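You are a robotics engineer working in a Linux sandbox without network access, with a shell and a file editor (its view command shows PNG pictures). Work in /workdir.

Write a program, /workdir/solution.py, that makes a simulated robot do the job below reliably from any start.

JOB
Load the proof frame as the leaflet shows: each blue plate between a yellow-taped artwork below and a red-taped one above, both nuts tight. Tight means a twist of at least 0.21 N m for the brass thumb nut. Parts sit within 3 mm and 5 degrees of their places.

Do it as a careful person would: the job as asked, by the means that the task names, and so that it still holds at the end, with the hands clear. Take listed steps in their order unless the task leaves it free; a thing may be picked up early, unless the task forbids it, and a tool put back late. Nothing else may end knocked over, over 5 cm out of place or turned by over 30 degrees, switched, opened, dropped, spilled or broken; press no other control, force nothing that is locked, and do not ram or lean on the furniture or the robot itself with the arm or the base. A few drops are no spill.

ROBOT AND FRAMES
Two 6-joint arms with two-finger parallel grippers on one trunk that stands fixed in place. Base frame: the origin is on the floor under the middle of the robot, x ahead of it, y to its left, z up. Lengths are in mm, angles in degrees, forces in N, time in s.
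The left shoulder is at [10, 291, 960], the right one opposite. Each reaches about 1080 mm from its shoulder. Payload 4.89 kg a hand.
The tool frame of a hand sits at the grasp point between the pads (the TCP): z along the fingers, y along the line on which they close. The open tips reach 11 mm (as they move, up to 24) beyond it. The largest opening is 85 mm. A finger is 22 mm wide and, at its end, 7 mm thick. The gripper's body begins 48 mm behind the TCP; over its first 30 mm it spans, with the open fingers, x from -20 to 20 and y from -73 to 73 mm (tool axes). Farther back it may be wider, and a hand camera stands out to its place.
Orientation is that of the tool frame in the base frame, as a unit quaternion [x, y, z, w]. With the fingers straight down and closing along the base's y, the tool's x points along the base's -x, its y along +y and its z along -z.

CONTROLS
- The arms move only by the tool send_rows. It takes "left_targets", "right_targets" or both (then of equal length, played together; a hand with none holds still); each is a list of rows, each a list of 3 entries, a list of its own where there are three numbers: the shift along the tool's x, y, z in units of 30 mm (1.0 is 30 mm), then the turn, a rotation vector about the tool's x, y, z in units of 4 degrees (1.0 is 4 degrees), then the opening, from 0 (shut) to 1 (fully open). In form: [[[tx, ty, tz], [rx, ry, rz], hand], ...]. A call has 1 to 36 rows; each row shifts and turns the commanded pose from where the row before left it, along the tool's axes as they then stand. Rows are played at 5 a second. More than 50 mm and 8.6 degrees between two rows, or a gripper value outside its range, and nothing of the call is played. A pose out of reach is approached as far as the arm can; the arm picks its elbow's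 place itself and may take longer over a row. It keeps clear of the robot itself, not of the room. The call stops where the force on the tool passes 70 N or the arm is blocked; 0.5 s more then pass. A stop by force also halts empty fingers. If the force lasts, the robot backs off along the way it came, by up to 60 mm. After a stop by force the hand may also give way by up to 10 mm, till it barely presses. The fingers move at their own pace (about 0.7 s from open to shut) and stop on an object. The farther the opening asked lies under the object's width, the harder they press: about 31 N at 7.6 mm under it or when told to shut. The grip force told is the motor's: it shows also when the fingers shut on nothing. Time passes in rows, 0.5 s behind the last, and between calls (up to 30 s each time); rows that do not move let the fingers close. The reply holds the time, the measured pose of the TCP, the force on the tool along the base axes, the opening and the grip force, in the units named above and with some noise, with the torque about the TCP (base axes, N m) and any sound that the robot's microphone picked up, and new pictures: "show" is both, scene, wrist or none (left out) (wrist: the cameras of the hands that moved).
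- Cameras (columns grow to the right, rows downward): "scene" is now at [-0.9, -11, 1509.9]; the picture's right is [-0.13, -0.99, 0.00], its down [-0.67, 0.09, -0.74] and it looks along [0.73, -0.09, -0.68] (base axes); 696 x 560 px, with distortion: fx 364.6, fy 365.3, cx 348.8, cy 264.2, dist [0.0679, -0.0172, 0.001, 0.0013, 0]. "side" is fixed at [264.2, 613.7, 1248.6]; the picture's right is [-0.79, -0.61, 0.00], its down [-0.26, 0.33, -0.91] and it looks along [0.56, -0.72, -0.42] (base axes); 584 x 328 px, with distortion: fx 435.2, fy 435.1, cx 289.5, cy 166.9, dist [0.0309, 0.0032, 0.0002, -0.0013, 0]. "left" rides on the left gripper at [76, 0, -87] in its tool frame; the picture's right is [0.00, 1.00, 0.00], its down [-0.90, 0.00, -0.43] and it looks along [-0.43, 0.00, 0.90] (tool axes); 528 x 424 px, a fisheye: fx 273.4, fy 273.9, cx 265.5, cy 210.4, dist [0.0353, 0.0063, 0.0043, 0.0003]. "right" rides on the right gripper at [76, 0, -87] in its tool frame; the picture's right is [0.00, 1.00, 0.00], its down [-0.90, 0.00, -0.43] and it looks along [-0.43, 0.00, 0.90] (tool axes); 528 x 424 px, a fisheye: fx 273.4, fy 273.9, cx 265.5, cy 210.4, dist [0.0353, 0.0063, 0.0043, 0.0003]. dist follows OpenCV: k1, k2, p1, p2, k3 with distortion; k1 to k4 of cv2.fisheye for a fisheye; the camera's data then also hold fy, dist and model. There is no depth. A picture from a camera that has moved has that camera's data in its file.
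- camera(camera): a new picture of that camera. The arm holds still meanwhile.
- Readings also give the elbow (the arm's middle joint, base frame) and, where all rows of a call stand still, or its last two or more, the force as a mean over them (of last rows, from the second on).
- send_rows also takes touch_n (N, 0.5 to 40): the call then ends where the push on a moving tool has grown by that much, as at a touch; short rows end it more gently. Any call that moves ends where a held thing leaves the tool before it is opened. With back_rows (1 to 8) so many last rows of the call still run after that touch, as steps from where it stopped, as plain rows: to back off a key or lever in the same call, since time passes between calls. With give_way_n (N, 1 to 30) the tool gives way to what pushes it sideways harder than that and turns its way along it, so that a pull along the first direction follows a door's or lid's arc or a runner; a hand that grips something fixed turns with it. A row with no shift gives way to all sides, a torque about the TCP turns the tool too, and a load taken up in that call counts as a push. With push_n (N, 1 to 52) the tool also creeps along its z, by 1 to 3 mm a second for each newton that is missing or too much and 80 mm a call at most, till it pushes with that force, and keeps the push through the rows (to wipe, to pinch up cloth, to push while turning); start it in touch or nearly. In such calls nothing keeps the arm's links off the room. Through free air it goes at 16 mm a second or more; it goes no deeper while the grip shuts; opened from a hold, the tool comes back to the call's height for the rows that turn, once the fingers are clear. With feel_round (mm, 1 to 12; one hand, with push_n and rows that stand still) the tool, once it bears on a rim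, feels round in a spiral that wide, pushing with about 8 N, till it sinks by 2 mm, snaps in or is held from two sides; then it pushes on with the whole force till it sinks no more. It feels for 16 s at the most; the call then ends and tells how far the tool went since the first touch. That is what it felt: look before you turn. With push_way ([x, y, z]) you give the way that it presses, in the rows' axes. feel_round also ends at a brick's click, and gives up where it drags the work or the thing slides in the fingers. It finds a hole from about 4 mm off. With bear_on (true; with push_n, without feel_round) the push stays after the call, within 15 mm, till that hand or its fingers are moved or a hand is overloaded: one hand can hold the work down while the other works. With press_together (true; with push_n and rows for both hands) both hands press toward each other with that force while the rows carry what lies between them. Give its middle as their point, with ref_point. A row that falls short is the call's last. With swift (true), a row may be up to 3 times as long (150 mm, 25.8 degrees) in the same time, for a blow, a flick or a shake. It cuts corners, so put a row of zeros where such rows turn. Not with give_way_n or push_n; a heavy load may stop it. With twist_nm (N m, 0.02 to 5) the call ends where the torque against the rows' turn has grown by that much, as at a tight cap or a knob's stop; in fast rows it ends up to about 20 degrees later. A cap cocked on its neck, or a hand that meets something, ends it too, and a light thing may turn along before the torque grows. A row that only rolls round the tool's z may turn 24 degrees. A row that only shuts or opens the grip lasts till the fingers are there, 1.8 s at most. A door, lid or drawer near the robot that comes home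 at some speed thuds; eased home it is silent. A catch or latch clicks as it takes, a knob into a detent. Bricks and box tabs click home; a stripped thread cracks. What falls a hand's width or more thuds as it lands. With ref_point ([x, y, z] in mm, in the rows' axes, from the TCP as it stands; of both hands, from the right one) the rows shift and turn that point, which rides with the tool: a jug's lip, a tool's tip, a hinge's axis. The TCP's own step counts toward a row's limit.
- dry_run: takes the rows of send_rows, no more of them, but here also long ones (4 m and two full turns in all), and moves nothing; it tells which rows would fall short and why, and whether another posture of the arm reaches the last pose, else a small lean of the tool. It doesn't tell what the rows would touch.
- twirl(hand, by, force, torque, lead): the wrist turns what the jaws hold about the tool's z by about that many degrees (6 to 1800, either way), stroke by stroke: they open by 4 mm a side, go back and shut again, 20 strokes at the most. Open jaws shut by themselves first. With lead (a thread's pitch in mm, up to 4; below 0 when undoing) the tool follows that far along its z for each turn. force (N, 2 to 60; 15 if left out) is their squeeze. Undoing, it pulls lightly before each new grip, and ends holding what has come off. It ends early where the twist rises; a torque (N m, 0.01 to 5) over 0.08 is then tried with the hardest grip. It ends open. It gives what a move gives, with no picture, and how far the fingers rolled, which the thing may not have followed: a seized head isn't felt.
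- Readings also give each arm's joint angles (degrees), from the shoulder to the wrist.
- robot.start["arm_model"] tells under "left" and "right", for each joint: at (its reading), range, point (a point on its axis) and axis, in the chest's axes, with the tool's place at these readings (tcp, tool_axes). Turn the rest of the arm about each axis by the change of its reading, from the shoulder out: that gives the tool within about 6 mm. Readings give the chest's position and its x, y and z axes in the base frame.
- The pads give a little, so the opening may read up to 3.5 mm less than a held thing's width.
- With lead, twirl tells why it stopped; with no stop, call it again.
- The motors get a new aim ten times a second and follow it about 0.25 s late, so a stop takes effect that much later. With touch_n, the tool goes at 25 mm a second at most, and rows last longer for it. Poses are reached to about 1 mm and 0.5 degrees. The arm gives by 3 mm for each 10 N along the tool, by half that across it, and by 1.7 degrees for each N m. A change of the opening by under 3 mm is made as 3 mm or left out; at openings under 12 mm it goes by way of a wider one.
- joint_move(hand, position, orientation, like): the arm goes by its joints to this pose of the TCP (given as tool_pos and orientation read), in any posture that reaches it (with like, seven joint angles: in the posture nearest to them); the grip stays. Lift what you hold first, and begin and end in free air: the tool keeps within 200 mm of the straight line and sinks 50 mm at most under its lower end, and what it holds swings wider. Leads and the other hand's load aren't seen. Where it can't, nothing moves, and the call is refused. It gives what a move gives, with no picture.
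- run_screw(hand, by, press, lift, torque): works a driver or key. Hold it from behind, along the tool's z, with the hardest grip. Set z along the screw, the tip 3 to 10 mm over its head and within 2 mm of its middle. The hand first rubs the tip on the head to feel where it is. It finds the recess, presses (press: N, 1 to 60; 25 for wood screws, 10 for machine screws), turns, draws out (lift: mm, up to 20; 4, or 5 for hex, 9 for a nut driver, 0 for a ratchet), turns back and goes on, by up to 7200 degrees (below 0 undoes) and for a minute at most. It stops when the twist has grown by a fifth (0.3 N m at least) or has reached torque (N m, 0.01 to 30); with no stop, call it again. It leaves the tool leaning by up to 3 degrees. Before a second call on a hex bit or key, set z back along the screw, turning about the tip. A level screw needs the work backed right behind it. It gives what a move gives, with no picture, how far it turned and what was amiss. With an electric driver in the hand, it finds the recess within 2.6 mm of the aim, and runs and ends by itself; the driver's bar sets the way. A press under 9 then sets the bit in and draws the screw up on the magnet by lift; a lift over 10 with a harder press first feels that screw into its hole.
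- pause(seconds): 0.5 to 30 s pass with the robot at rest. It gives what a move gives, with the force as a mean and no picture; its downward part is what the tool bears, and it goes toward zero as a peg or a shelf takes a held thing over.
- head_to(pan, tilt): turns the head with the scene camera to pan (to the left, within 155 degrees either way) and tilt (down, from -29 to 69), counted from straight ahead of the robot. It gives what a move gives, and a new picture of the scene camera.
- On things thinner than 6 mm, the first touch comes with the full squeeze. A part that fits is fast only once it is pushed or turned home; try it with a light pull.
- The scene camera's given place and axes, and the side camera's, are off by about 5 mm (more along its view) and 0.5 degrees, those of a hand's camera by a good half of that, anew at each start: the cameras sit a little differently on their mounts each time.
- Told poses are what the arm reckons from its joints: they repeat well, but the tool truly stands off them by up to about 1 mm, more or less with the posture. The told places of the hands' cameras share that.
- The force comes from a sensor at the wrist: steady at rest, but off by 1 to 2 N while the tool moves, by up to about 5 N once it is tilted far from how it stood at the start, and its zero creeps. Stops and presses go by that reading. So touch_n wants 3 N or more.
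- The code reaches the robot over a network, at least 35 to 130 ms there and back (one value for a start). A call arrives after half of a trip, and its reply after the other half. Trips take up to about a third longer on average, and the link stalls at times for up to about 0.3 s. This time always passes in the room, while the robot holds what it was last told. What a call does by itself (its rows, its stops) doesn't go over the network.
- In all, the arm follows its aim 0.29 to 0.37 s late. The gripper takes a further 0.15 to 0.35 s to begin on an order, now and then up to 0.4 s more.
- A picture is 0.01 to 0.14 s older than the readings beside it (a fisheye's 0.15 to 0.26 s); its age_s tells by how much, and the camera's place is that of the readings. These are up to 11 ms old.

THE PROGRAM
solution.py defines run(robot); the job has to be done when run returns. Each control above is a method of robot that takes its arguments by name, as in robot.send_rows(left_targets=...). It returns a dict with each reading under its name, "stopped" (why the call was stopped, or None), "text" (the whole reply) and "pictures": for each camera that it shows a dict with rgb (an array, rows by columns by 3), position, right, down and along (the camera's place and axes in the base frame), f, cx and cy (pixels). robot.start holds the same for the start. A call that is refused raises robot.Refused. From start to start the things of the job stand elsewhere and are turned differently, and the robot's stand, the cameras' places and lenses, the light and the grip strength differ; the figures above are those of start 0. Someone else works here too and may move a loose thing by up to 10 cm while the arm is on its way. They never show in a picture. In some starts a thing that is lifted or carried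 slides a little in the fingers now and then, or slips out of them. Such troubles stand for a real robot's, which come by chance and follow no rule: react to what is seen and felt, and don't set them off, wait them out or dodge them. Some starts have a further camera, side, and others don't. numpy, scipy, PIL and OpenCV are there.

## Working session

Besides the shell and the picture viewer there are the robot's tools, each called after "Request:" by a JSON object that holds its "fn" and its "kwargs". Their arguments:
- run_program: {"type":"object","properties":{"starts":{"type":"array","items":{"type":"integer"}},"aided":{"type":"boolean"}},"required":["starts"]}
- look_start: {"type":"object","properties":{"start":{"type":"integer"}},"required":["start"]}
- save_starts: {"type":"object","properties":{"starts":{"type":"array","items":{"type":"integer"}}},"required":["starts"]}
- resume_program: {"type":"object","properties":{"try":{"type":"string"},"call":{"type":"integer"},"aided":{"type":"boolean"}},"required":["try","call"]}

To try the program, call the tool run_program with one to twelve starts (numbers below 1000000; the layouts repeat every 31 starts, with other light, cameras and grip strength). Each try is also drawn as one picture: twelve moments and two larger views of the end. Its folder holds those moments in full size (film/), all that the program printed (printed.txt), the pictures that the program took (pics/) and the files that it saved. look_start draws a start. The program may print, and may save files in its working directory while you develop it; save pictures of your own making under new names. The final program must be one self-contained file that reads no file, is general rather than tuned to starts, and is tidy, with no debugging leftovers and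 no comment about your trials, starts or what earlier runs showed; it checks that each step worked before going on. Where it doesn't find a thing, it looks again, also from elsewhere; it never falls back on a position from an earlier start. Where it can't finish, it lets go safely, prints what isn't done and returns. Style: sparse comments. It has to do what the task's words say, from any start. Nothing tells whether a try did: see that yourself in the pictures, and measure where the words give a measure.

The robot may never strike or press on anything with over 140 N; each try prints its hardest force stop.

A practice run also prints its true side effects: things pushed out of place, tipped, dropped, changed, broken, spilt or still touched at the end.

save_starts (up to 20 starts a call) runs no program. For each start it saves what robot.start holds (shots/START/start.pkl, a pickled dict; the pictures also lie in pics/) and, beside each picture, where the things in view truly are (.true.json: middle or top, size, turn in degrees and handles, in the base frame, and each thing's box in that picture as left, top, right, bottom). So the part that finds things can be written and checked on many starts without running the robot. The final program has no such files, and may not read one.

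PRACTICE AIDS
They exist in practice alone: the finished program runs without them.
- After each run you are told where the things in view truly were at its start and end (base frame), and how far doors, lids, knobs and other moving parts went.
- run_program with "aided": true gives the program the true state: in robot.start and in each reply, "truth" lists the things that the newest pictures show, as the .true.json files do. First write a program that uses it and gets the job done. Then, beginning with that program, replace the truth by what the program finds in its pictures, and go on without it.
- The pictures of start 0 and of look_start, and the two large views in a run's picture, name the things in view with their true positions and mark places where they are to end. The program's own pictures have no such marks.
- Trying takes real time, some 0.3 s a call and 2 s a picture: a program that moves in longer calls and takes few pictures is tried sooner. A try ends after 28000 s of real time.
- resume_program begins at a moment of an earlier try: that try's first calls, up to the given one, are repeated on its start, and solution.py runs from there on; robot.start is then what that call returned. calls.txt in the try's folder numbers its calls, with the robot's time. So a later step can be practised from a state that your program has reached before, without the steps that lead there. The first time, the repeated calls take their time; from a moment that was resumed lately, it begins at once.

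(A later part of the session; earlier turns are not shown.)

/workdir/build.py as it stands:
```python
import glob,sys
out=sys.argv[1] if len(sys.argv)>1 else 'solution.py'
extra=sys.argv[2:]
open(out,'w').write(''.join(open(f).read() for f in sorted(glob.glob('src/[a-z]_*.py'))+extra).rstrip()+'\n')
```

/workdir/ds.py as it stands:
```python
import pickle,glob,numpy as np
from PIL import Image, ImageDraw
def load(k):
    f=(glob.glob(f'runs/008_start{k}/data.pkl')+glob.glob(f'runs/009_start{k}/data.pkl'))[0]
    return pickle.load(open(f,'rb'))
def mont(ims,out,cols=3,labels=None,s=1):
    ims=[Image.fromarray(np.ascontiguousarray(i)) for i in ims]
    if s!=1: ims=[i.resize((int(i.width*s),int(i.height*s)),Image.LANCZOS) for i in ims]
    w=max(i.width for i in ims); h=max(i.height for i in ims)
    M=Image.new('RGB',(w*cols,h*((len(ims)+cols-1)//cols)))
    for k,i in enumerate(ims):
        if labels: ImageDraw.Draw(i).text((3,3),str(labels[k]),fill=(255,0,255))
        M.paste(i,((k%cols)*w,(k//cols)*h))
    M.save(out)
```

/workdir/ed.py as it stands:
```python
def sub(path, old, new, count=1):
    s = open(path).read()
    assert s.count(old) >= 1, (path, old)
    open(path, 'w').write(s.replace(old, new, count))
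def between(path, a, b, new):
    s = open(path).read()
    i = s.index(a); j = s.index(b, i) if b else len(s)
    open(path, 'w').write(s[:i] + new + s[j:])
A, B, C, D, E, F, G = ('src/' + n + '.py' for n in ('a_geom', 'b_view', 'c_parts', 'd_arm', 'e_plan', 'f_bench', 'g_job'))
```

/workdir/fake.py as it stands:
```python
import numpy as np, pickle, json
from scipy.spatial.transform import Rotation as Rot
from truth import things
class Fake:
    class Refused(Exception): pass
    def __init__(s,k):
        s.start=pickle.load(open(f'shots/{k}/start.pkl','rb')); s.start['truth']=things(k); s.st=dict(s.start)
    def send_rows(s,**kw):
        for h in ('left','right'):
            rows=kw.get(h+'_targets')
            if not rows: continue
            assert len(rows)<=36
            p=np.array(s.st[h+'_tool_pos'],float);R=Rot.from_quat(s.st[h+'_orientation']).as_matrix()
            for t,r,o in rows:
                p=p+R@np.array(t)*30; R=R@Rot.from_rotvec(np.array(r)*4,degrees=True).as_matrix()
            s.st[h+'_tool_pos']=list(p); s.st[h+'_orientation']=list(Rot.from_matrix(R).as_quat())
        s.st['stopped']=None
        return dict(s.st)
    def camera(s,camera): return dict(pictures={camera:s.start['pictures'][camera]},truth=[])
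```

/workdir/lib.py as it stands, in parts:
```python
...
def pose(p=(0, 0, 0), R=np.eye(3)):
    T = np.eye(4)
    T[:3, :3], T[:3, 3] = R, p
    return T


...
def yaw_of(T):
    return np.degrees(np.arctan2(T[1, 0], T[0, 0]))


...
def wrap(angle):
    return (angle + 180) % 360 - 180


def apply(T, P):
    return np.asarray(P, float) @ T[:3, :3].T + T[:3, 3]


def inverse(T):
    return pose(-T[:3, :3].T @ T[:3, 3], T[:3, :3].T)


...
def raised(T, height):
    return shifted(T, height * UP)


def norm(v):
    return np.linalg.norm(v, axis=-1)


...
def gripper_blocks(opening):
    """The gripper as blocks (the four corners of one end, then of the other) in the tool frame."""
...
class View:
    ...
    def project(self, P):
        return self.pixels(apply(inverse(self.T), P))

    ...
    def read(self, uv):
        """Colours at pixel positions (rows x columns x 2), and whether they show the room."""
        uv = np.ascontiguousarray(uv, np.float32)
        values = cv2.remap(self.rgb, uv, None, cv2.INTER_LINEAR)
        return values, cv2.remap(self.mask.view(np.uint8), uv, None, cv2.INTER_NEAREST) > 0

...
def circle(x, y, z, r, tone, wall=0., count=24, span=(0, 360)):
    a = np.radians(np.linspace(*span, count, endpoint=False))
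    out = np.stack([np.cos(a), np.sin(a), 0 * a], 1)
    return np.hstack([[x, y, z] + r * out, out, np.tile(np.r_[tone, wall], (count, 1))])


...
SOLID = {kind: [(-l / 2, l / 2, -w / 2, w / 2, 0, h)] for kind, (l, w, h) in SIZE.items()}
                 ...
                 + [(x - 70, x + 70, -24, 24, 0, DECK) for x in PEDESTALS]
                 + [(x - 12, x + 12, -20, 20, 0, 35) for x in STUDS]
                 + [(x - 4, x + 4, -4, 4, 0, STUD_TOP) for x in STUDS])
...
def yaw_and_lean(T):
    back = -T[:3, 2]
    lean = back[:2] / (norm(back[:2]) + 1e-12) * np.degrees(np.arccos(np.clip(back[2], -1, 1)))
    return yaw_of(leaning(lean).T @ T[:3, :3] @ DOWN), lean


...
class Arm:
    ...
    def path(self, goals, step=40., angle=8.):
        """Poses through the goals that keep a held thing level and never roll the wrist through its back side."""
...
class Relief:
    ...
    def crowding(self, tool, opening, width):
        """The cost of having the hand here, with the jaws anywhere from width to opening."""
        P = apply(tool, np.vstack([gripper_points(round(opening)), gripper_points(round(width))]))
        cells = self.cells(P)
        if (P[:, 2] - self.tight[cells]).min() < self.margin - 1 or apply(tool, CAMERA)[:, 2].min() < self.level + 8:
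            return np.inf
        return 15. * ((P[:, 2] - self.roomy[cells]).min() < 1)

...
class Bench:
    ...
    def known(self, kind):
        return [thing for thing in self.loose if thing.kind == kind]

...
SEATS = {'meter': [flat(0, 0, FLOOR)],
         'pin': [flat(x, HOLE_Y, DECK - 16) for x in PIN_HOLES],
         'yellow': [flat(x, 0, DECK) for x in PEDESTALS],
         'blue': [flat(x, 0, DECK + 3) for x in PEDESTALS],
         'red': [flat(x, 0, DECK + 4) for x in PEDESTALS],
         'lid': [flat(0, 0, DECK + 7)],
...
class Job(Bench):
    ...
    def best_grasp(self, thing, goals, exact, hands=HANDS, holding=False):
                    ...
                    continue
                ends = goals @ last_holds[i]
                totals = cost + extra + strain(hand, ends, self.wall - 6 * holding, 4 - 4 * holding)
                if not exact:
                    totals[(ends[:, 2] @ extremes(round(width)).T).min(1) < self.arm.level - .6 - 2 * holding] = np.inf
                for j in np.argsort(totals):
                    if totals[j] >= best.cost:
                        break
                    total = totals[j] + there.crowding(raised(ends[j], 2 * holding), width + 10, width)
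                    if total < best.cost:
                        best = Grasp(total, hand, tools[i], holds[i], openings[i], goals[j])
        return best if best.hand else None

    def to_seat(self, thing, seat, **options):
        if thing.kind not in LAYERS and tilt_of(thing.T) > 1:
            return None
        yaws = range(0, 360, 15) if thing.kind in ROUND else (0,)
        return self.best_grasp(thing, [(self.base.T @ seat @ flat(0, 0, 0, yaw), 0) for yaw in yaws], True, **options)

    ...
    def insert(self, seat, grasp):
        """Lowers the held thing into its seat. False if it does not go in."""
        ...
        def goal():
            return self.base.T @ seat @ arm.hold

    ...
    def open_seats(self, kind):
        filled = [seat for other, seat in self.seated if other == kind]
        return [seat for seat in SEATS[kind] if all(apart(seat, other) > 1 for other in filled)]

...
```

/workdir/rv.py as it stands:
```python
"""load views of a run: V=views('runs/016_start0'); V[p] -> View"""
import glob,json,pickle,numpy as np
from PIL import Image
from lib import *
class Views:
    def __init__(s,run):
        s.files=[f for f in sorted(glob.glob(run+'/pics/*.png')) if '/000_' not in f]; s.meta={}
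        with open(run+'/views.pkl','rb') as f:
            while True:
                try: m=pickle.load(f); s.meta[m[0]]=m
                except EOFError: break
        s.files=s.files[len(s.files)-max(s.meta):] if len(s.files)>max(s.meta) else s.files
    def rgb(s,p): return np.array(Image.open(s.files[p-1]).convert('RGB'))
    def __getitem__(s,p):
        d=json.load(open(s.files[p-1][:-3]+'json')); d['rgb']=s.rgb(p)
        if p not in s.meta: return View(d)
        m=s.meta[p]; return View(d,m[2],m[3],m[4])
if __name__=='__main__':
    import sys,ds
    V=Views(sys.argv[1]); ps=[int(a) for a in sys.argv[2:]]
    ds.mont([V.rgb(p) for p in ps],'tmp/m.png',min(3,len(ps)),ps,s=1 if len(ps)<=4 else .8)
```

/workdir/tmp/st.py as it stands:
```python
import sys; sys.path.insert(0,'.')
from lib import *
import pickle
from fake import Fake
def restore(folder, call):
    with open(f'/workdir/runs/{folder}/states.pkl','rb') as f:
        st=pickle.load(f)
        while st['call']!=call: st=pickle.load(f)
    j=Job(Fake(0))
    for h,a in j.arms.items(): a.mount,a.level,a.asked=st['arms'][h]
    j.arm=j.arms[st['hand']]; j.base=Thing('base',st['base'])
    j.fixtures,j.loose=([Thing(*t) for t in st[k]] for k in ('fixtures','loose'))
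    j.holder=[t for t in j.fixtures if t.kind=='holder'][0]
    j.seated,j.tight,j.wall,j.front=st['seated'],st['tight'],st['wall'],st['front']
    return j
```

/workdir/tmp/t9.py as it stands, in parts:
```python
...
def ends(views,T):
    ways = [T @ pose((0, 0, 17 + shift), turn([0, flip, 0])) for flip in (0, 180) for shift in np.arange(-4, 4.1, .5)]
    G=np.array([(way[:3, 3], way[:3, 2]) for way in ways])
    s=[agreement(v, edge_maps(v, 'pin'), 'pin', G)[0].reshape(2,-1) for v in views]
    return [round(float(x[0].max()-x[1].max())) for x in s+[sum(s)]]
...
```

Request:
{"fn": "resume_program", "kwargs": {"try": "055_start76", "call": 120}}

```text
start 76: the program ran to its end; ended at 276 s after 11 calls; force stops 0; side effects: proof base is still touched; picture: runs/057_start76/film.png
truly, at the start (base frame, mm): proof frame base middle [832.0, -174.0, 771.0], turned -93.0 degrees; yellow-taped lower artwork middle [671.0, 116.0, 755.0], turned -83.0 degrees; red-taped upper artwork middle [905.0, 135.0, 755.0], turned -90.0 degrees; small blue test plate middle [824.0, 150.0, 754.0], turned -89.0 degrees; register pin middle [700.0, -23.0, 757.0], turned -90.0 degrees; register pin middle [700.0, -68.0, 757.0], turned -90.0 degrees; yellow-taped lower artwork middle [880.0, -557.0, 755.0], turned -89.0 degrees; red-taped upper artwork middle [805.0, -535.0, 755.0], turned -90.0 degrees; small blue test plate middle [667.0, -511.0, 754.0], turned -95.0 degrees; register pin middle [700.0, -113.0, 757.0], turned -90.0 degrees; register pin middle [700.0, -158.0, 757.0], turned -90.0 degrees; orange light meter middle [656.0, -182.0, 750.0], turned -22.0 degrees; clear pressure lid middle [940.0, -200.0, 758.0], turned -90.0 degrees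; brass thumb nut middle [739.0, -322.0, 747.0], turned 17.0 degrees; brass thumb nut middle [682.0, -390.0, 747.0], turned 136.0 degrees
truly, at the end (base frame, mm): proof frame base middle [832.0, -174.0, 771.0], turned -93.0 degrees; yellow-taped lower artwork middle [671.0, 116.0, 755.0], turned -83.0 degrees; red-taped upper artwork middle [905.0, 135.0, 755.0], turned -90.0 degrees; small blue test plate middle [824.0, 150.0, 754.0], turned -89.0 degrees; register pin middle [856.0, -20.0, 770.0], turned -136.0 degrees; register pin middle [849.0, -141.0, 770.0], turned -48.0 degrees; yellow-taped lower artwork middle [880.0, -557.0, 755.0], turned -89.0 degrees; red-taped upper artwork middle [805.0, -535.0, 755.0], turned -90.0 degrees; small blue test plate middle [667.0, -511.0, 754.0], turned -95.0 degrees; register pin middle [846.0, -209.0, 770.0], turned -138.0 degrees; register pin middle [839.0, -331.0, 770.0], turned -64.0 degrees; orange light meter middle [831.0, -174.0, 763.0], turned 66.0 degrees; clear pressure lid middle [940.0, -200.0, 758.0], turned -90.0 degrees; brass thumb nut middle [739.0, -322.0, 747.0], turned 17.0 degrees; brass thumb nut middle [682.0, -390.0, 747.0], turned 136.0 degrees; proof frame leaflet middle [1086.0, -200.0, 873.0], turned -90.0 degrees
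step 4 [856.8, -20.8, 799.0] F [-0.4, -0.3, 1.0] op 7.9 g 21.6 
step 7.5 [857.0, -20.6, 799.3] F [0.1, -0.1, 3.1] op 7.9 g 2.2 
step 11 [856.7, -20.8, 799.3] F [-1.0, -1.1, 3.5] op 10.6 g 0.2 
step 14.5 [856.5, -21.0, 799.4] F [-1.3, -1.3, 2.9] op 14.5 g 0.1 
step 18 [856.4, -21.1, 799.3] F [-0.3, -0.6, 2.9] op 18.5 g 0.1 
shut [856.6, -20.3, 799.2] F [0.1, 1.0, 2.9] op 7.9 g 42.5 
open [856.4, -20.8, 799.3] F [-1.4, -0.3, 4.0] op 17.5 g 0.0 
shut [856.5, -20.9, 799.1] F [0.3, 0.5, 3.1] op 7.9 g 41.5 
open [856.7, -20.9, 799.4] F [-0.4, -2.0, 3.1] op 18.5 g 0.1 
shut [856.8, -20.6, 799.2] F [0.4, 1.6, 2.8] op 7.9 g 42.0 
open [856.7, -21.1, 799.4] F [-0.9, -1.5, 3.7] op 17.2 g 0.0
```

```bash
cd /workdir && cat > tmp/blk.py <<'E'
import sys; sys.path.insert(0,'.')
from rv import *
import ds
V=Views('runs/055_start76')
with open('runs/055_start76/states.pkl','rb') as f: st=pickle.load(f)
B=st['base']
ims=[];lab=[]
for p,sx in ((35,-1),(36,-1),(3,-1),(4,-1),(5,-1),(6,-1),(2,1),(12,-1)):
    v=V[p]; rgb=V.rgb(p)
    c=v.project(apply(B,(sx*176,0,33)))
    S=6;h=42
    x0,y0=int(c[0])-h,int(c[1])-h
    pad=np.pad(rgb,((200,200),(200,200),(0,0)))
    if not(-100<x0<600 and -100<y0<500): continue
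    crop=pad[y0+200:y0+200+2*h,x0+200:x0+200+2*h].astype(np.float32)
    crop=(255*(crop/255)**.55).astype(np.uint8)
    crop=cv2.resize(crop,None,fx=S,fy=S,interpolation=cv2.INTER_CUBIC)
    for z in (35,):
        P=np.array([(sx*182+a,b,z) for a,b in ((-12,-20),(12,-20),(12,20),(-12,20))],float)
        for q in v.project(apply(B,P)):
            cv2.circle(crop,(int((q[0]-x0+.5)*S),int((q[1]-y0+.5)*S)),3,(255,0,0),-1)
    ims.append(crop);lab.append(p)
ds.mont(ims[:6],'tmp/m.png',3,lab,s=1)
E
python tmp/blk.py
```

```text
(no output)
```

View /workdir/tmp/m.png

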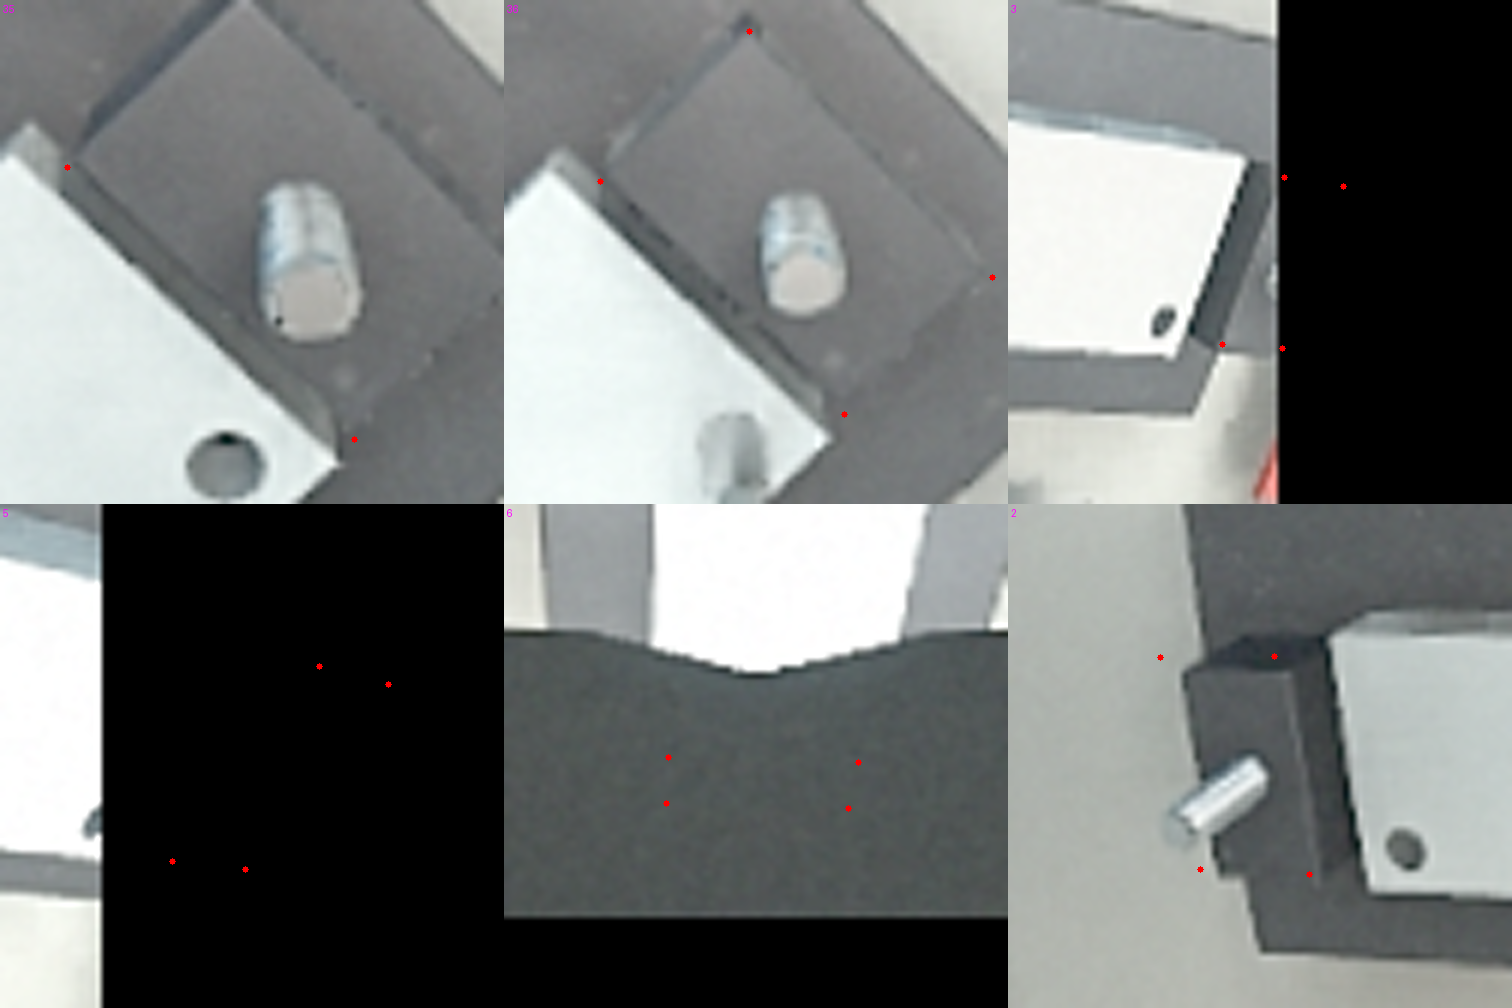

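```bash
cd /workdir && cat > solution.py <<'E'
def show(tag, r):
    print(tag, r['right_tool_pos'], 'F', r['right_force'], 'M', r['right_moment'], 'op', r['right_opening'], str(r.get('stopped'))[:50] if r.get('stopped') else '')
def run(robot):
    def go(tag, op, dz=0, n=3, dx=0, quiet=False):
        r = robot.send_rows(right_targets=[[[dx/30,0,dz/30],[0,0,0],op/85]] + [[[0,0,0],[0,0,0],op/85]]*(n-1))
        if not quiet: show(tag, r)
        return r
    for op in (4, 7.5, 11, 18): go(f'step {op}', op, quiet=True)
    go('open', 18)
    go('up', 18, -5)
    for dx in (0, 2, 2, -6, -2):
        go('x', 18, dx=dx, quiet=True)
        r = robot.send_rows(right_targets=[[[0,0,.5/30],[0,0,0],18/85]]*28, touch_n=3); show(f'probe {dx}', r)
        go('up', 18, -(803.5 - r['right_tool_pos'][2]), quiet=True)
E
```

```text
(no output)
```

Request:
{"fn": "resume_program", "kwargs": {"try": "055_start76", "call": 120}}

```text
start 76: the program ran to its end; ended at 297 s after 21 calls; force stops 0; side effects: none; picture: runs/058_start76/film.png
truly, at the start (base frame, mm): proof frame base middle [832.0, -174.0, 771.0], turned -93.0 degrees; yellow-taped lower artwork middle [671.0, 116.0, 755.0], turned -83.0 degrees; red-taped upper artwork middle [905.0, 135.0, 755.0], turned -90.0 degrees; small blue test plate middle [824.0, 150.0, 754.0], turned -89.0 degrees; register pin middle [700.0, -23.0, 757.0], turned -90.0 degrees; register pin middle [700.0, -68.0, 757.0], turned -90.0 degrees; yellow-taped lower artwork middle [880.0, -557.0, 755.0], turned -89.0 degrees; red-taped upper artwork middle [805.0, -535.0, 755.0], turned -90.0 degrees; small blue test plate middle [667.0, -511.0, 754.0], turned -95.0 degrees; register pin middle [700.0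, -113.0, 757.0], turned -90.0 degrees; register pin middle [700.0, -158.0, 757.0], turned -90.0 degrees; orange light meter middle [656.0, -182.0, 750.0], turned -22.0 degrees; clear pressure lid middle [940.0, -200.0, 758.0], turned -90.0 degrees; brass thumb nut middle [739.0, -322.0, 747.0], turned 17.0 degrees; brass thumb nut middle [682.0, -390.0, 747.0], turned 136.0 degrees
truly, at the end (base frame, mm): proof frame base middle [832.0, -174.0, 771.0], turned -93.0 degrees; yellow-taped lower artwork middle [671.0, 116.0, 755.0], turned -83.0 degrees; red-taped upper artwork middle [905.0, 135.0, 755.0], turned -90.0 degrees; small blue test plate middle [824.0, 150.0, 754.0], turned -89.0 degrees; register pin middle [856.0, -20.0, 770.0], turned -140.0 degrees; register pin middle [849.0, -141.0, 770.0], turned -48.0 degrees; yellow-taped lower artwork middle [880.0, -557.0, 755.0], turned -89.0 degrees; red-taped upper artwork middle [805.0, -535.0, 755.0], turned -90.0 degrees; small blue test plate middle [667.0, -511.0, 754.0], turned -95.0 degrees; register pin middle [846.0, -209.0, 770.0], turned -138.0 degrees; register pin middle [839.0, -331.0, 770.0], turned -64.0 degrees; orange light meter middle [831.0, -174.0, 763.0], turned 66.0 degrees; clear pressure lid middle [940.0, -200.0, 758.0], turned -90.0 degrees; brass thumb nut middle [739.0, -322.0, 747.0], turned 17.0 degrees; brass thumb nut middle [682.0, -390.0, 747.0], turned 136.0 degrees; proof frame leaflet middle [1086.0, -200.0, 873.0], turned -90.0 degrees
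open [856.6, -21.0, 799.4] F [-1.0, -0.8, 3.1] M [0.07, -0.05, 0.01] op 17.5 
up [856.5, -20.7, 803.4] F [0.1, -0.5, 0.3] M [0.06, 0.01, 0.01] op 17.5 
probe 0 [856.4, -20.6, 799.4] F [0.3, 0.0, 0.7] M [0.01, 0.02, 0.03] op 17.5 stopped in row 13 (right hand): the force on the t
probe 2 [855.4, -18.7, 799.6] F [0.4, -0.8, 0.7] M [0.1, 0.02, 0.01] op 17.5 stopped in row 13 (right hand): the force on the t
probe 2 [854.1, -17.4, 799.7] F [0.2, -0.6, 0.3] M [0.07, 0.04, 0.02] op 17.5 stopped in row 13 (right hand): the force on the t
probe -6 [858.1, -22.1, 799.2] F [-0.3, -0.1, 1.6] M [-0.01, -0.06, 0.02] op 17.5 stopped in row 13 (right hand): the force on the t
probe -2 [859.3, -23.7, 793.4] F [0.5, -0.1, 0.8] M [-0.01, 0.03, 0.02] op 17.5 stopped in row 24 (right hand): the force on the t
```

```bash
cd /workdir && python - <<'E'
from ed import *
sub(C, "(x - 12, x + 12, -20, 20, 0, 35)", "(x - 12, x + 12, -19, 19, 0, 36.5)")
sub(G, """                    total = totals[j] + there.crowding(raised(ends[j], 2 * holding), width + 10, width)
""", """                    total = totals[j] + min(there.crowding(raised(ends[j], excess), width + 10, width) + 15 * excess
                                            for excess in {0, 2 * holding})
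""")
E
python build.py lib.py; cat t_plan.py; cat > tmp/t_pins.py <<'E'
import sys; sys.path.insert(0,'.'); sys.path.insert(0,'tmp')
from st import *
import glob,time
for run in sorted(sum((glob.glob(f'runs/0{k}_start*') for k in (24,34,55)),[])):
    with open(run+'/states.pkl','rb') as f: c=pickle.load(f)['call']
    j=restore(run[5:],c); j.stage='pin'; j.seated=[('meter',SEATS['meter'][0])]; j.loose=[t for t in j.loose if t.kind!='meter']
    out=[]; t0=time.time(); j.arm=j.arms['right']
    while j.open_seats('pin'):
        thing=min(j.known('pin'),key=lambda t:t.T[1,3]); seat=min(j.open_seats('pin'),key=lambda s:(j.base.T@s)[1,3])
        g=j.to_seat(thing,seat)
        if not g: out.append('NONE'); j.loose.remove(thing); j.seated.append(('pin',seat)); continue
        j.loose.remove(thing); arm=j.arm=j.arms[g.hand]; arm.T=g.tool; arm.hold=g.hold@pose((.4,0,.4))
        h=j.to_seat(thing,seat,hands=[g.hand],holding=True)
        if abs(seat[0,3])>100:
            y,l=yaw_and_lean(g.tool)
            out.append(f'{g.hand[0]} c{g.cost:.0f} z{g.hold[2,3]:.0f} l{norm(l):.0f} rel{wrap(yaw_and_lean(g.goal@g.hold)[0]-yaw_of(j.base.T)):.0f}' + (f'>{wrap(yaw_and_lean(h.goal@h.hold)[0]-yaw_of(j.base.T)):.0f} c{h.cost:.0f}' if h else ' NOHOLD'))
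        j.seated.append(('pin',seat))
    print(run[5:],*out,round(time.time()-t0),sep=' | ')
E
python tmp/t_pins.py
```

```text
from dv import *
import time,types
KEY={'yellow':'yellow','red':'red-t','blue':'blue','nut':'nut','meter':'meter','lid':'lid'}
def world(k,tr=None):
    from fake import Fake
    j=Job(Fake(0)); tr=tr or alltruth(k)
    b=[t for t in tr if 'base' in t['name']][0]; lid=[t for t in tr if 'lid' in t['name']][0]['centre']
    j.base=Thing('base',flat(*b['centre'][:2],740,b['yaw'])); j.holder=Thing('holder',flat(lid[0]-240,lid[1]+110,740,90))
    st=flat(*lid[:2],740,-90); j.wall=lid[1]-265; j.front=lid[0]-315
    j.fixtures=[j.holder,Thing('stand',st),Thing('leaflet',st@LEAFLET_BEHIND_STAND)]+[Thing('rack',flat(lid[0]-135,lid[1]+335*s,740)) for s in (-1,1)]
    j.loose=[Thing('pin',j.holder.T@pose((x,0,0))) for x in SOCKETS]
    for kind,key in KEY.items():
        for t in tr:
            if key in t['name']:
                c=np.array(t['centre'],float); T=flat(*c,t['yaw']); tilt=t.get('tilt',0)
                if tilt>15: T=T@pose(R=turn([-tilt,0,0]))
                elif tilt>3:
                    ry=lid[1]+335*np.sign(c[1]-lid[1]); T=T@pose(R=turn([0,tilt*np.sign(ry-c[1]),0]))
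                T=T@pose((0,0,-SIZE[kind][2]/2))
                if tilt<=3: T[2,3]=754 if T[2,3]>748 else 740
                j.loose.append(Thing(kind,T))
    return j
def desc(g,thing):
    y,l=yaw_and_lean(g.tool); y2,l2=yaw_and_lean(g.goal@g.hold)
    return f"{g.hand[0].upper()}{g.cost:.0f}[y{y:.0f} l{l[0]:.0f},{l[1]:.0f} x{g.hold[0,3]:.0f} o{g.opening:.0f}]"
def sim(j,verbose=True):
    out=[];bad=0
    for kind in SEATS:
        seats=list(SEATS[kind]); o=[]; j.stage=kind
        for _ in range(14):
            if not seats: break
            end=max if j.arm.hand=='left' else min
            thing=end(j.known(kind),key=lambda t:t.T[1,3]); seat=end(seats,key=lambda s:(j.base.T@s)[1,3])
            g=j.plan(thing,seat)
            if not g: o.append(f'FAIL{thing.T[:3,3].round()}'); j.loose.remove(thing); seats=[s for s in seats if s is not seat]; continue
            if isinstance(g,Push): o.append(f'PUSH{g.hand[0]}[{thing.T[:2,3].round()} {yaw_of(thing.T):.0f}->{g.goal[:2,3].round()} {yaw_of(g.goal):.0f}]'); thing.T=g.goal
            elif apart(g.goal,j.base.T@seat)<1: j.loose.remove(thing); j.seated.append((kind,seat)); seats=[s for s in seats if s is not seat]; o.append(desc(g,thing) if g.cost>50 else g.hand[0].upper())
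            else: o.append('relay'+desc(g,thing)+f'->{g.goal[:2,3].round()}'); thing.T=g.goal
            j.arm=j.arms[g.hand]
        out.append(kind+' '+' '.join(o))
    return ' | '.join(out)
if __name__=='__main__':
    for k in map(int,sys.argv[1:]):
        t0=time.time(); j=world(abs(k)%100); j.base.T=j.base.T@flat(0,0,0,180*(k>=100)); print(k,sim(j),round(time.time()-t0))
024_start1 | r c18 z43 l0 rel-165>-165 c18 | r c19 z46 l0 rel-30>-30 c2 | 11
024_start10 | r c18 z43 l0 rel0>0 c18 | r c18 z43 l0 rel0>-180 c19 | 14
024_start11 | r c18 z43 l0 rel165>0 c19 | r c18 z43 l0 rel-180>-180 c18 | 15
024_start5 | r c18 z43 l0 rel165>0 c19 | r c18 z43 l0 rel15>15 c18 | 14
024_start8 | r c19 z46 l0 rel150>165 c3 | r c19 z43 l0 rel-180>-180 c19 | 13
024_start9 | r c19 z43 l0 rel-180>0 c19 | l c22 z46 l2 rel-180>-180 c4 | 9
034_start0 | r c18 z43 l0 rel0>0 c18 | r c18 z43 l0 rel0>-180 c19 | 11
034_start12 | r c18 z43 l0 rel165>0 c19 | r c19 z43 l0 rel15>-180 c20 | 10
034_start13 | r c19 z43 l0 rel-180>0 c19 | r c19 z43 l0 rel15>15 c19 | 9
034_start14 | r c18 z43 l0 rel-180>0 c19 | r c18 z43 l0 rel15>-180 c18 | 10
034_start15 | r c18 z43 l0 rel-165>-165 c18 | r c18 z43 l0 rel-180>-15 c18 | 10
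034_start2 | r c19 z43 l0 rel-180>0 c19 | r c20 z43 l0 rel15>-180 c20 | 9
034_start4 | r c19 z46 l0 rel165>165 c3 | r c18 z46 l0 rel30>30 c2 | 9
034_start6 | r c18 z43 l0 rel165>0 c19 | r c18 z43 l0 rel15>-180 c19 | 10
055_start63 | r c18 z43 l0 rel-165>-165 c18 | r c19 z46 l0 rel-30>-30 c2 | 7
055_start65 | r c18 z43 l0 rel-180>0 c19 | l c24 z43 l0 rel15>-180 c18 | 8
055_start69 | r c18 z43 l0 rel165>0 c18 | r c18 z43 l0 rel15>15 c18 | 9
055_start72 | r c19 z46 l0 rel150>150 c3 | r c18 z43 l0 rel0>-180 c19 | 10
055_start74 | r c18 z43 l0 rel-180>0 c19 | r c20 z43 l0 rel-180>-180 c20 | 9
055_start76 | r c19 z46 l0 rel165>165 c3 | r c18 z43 l0 rel15>-180 c18 | 10
```

```bash
cd /workdir && cat > tmp/t_pins2.py <<'E'
import sys; sys.path.insert(0,'.'); sys.path.insert(0,'tmp')
from st import *
np.set_printoptions(precision=1,suppress=True)
run='runs/055_start63'
with open(run+'/states.pkl','rb') as f: c=pickle.load(f)['call']
j=restore(run[5:],c); j.stage='pin'; j.arm=j.arms['right']
print(j.base.T[:3,3], j.arm.level, j.arms['left'].level, SOLID['base'][4])
for seat in (SEATS['pin'][0],SEATS['pin'][3]):
    thing=min(j.known('pin'),key=lambda t:t.T[1,3])
    g=j.to_seat(thing,seat)
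    end=g.goal@g.hold
    P=apply(inverse(j.base.T)@end,np.vstack(gripper_blocks(18)))
    print(g.cost,g.hold[:3,3],g.opening); print(P[P[:,2]<45])
E
python tmp/t_pins2.py
```

```text
[ 809.9 -114.6  738.6] 740.1714148883553 738.5571574435728 (-194.0, -170.0, -19, 19, 0, 36.5)
18.098098614272434 [ 0.  0. 43.] 25.0
[[-169.    21.8   32. ]
 [-170.8   28.6   32. ]
 [-147.7   27.5   32. ]
 [-149.5   34.3   32. ]
 [-164.3    4.5   32. ]
 [-162.5   -2.3   32. ]
 [-143.    10.2   32. ]
 [-141.2    3.4   32. ]]
18.501901385727564 [-8.   0.  46.3] 25.0
[[154.1   6.7  35.3]
 [150.6   0.6  35.3]
 [135.   17.7  35.3]
 [131.5  11.6  35.3]
 [163.1  22.3  35.3]
 [166.6  28.4  35.3]
 [144.   33.3  35.3]
 [147.5  39.4  35.3]]
```

```bash
cd /workdir && python build.py solution.py dbg.py && python -c "import ast;ast.parse(open('solution.py').read())"
```

```text
(no output)
```

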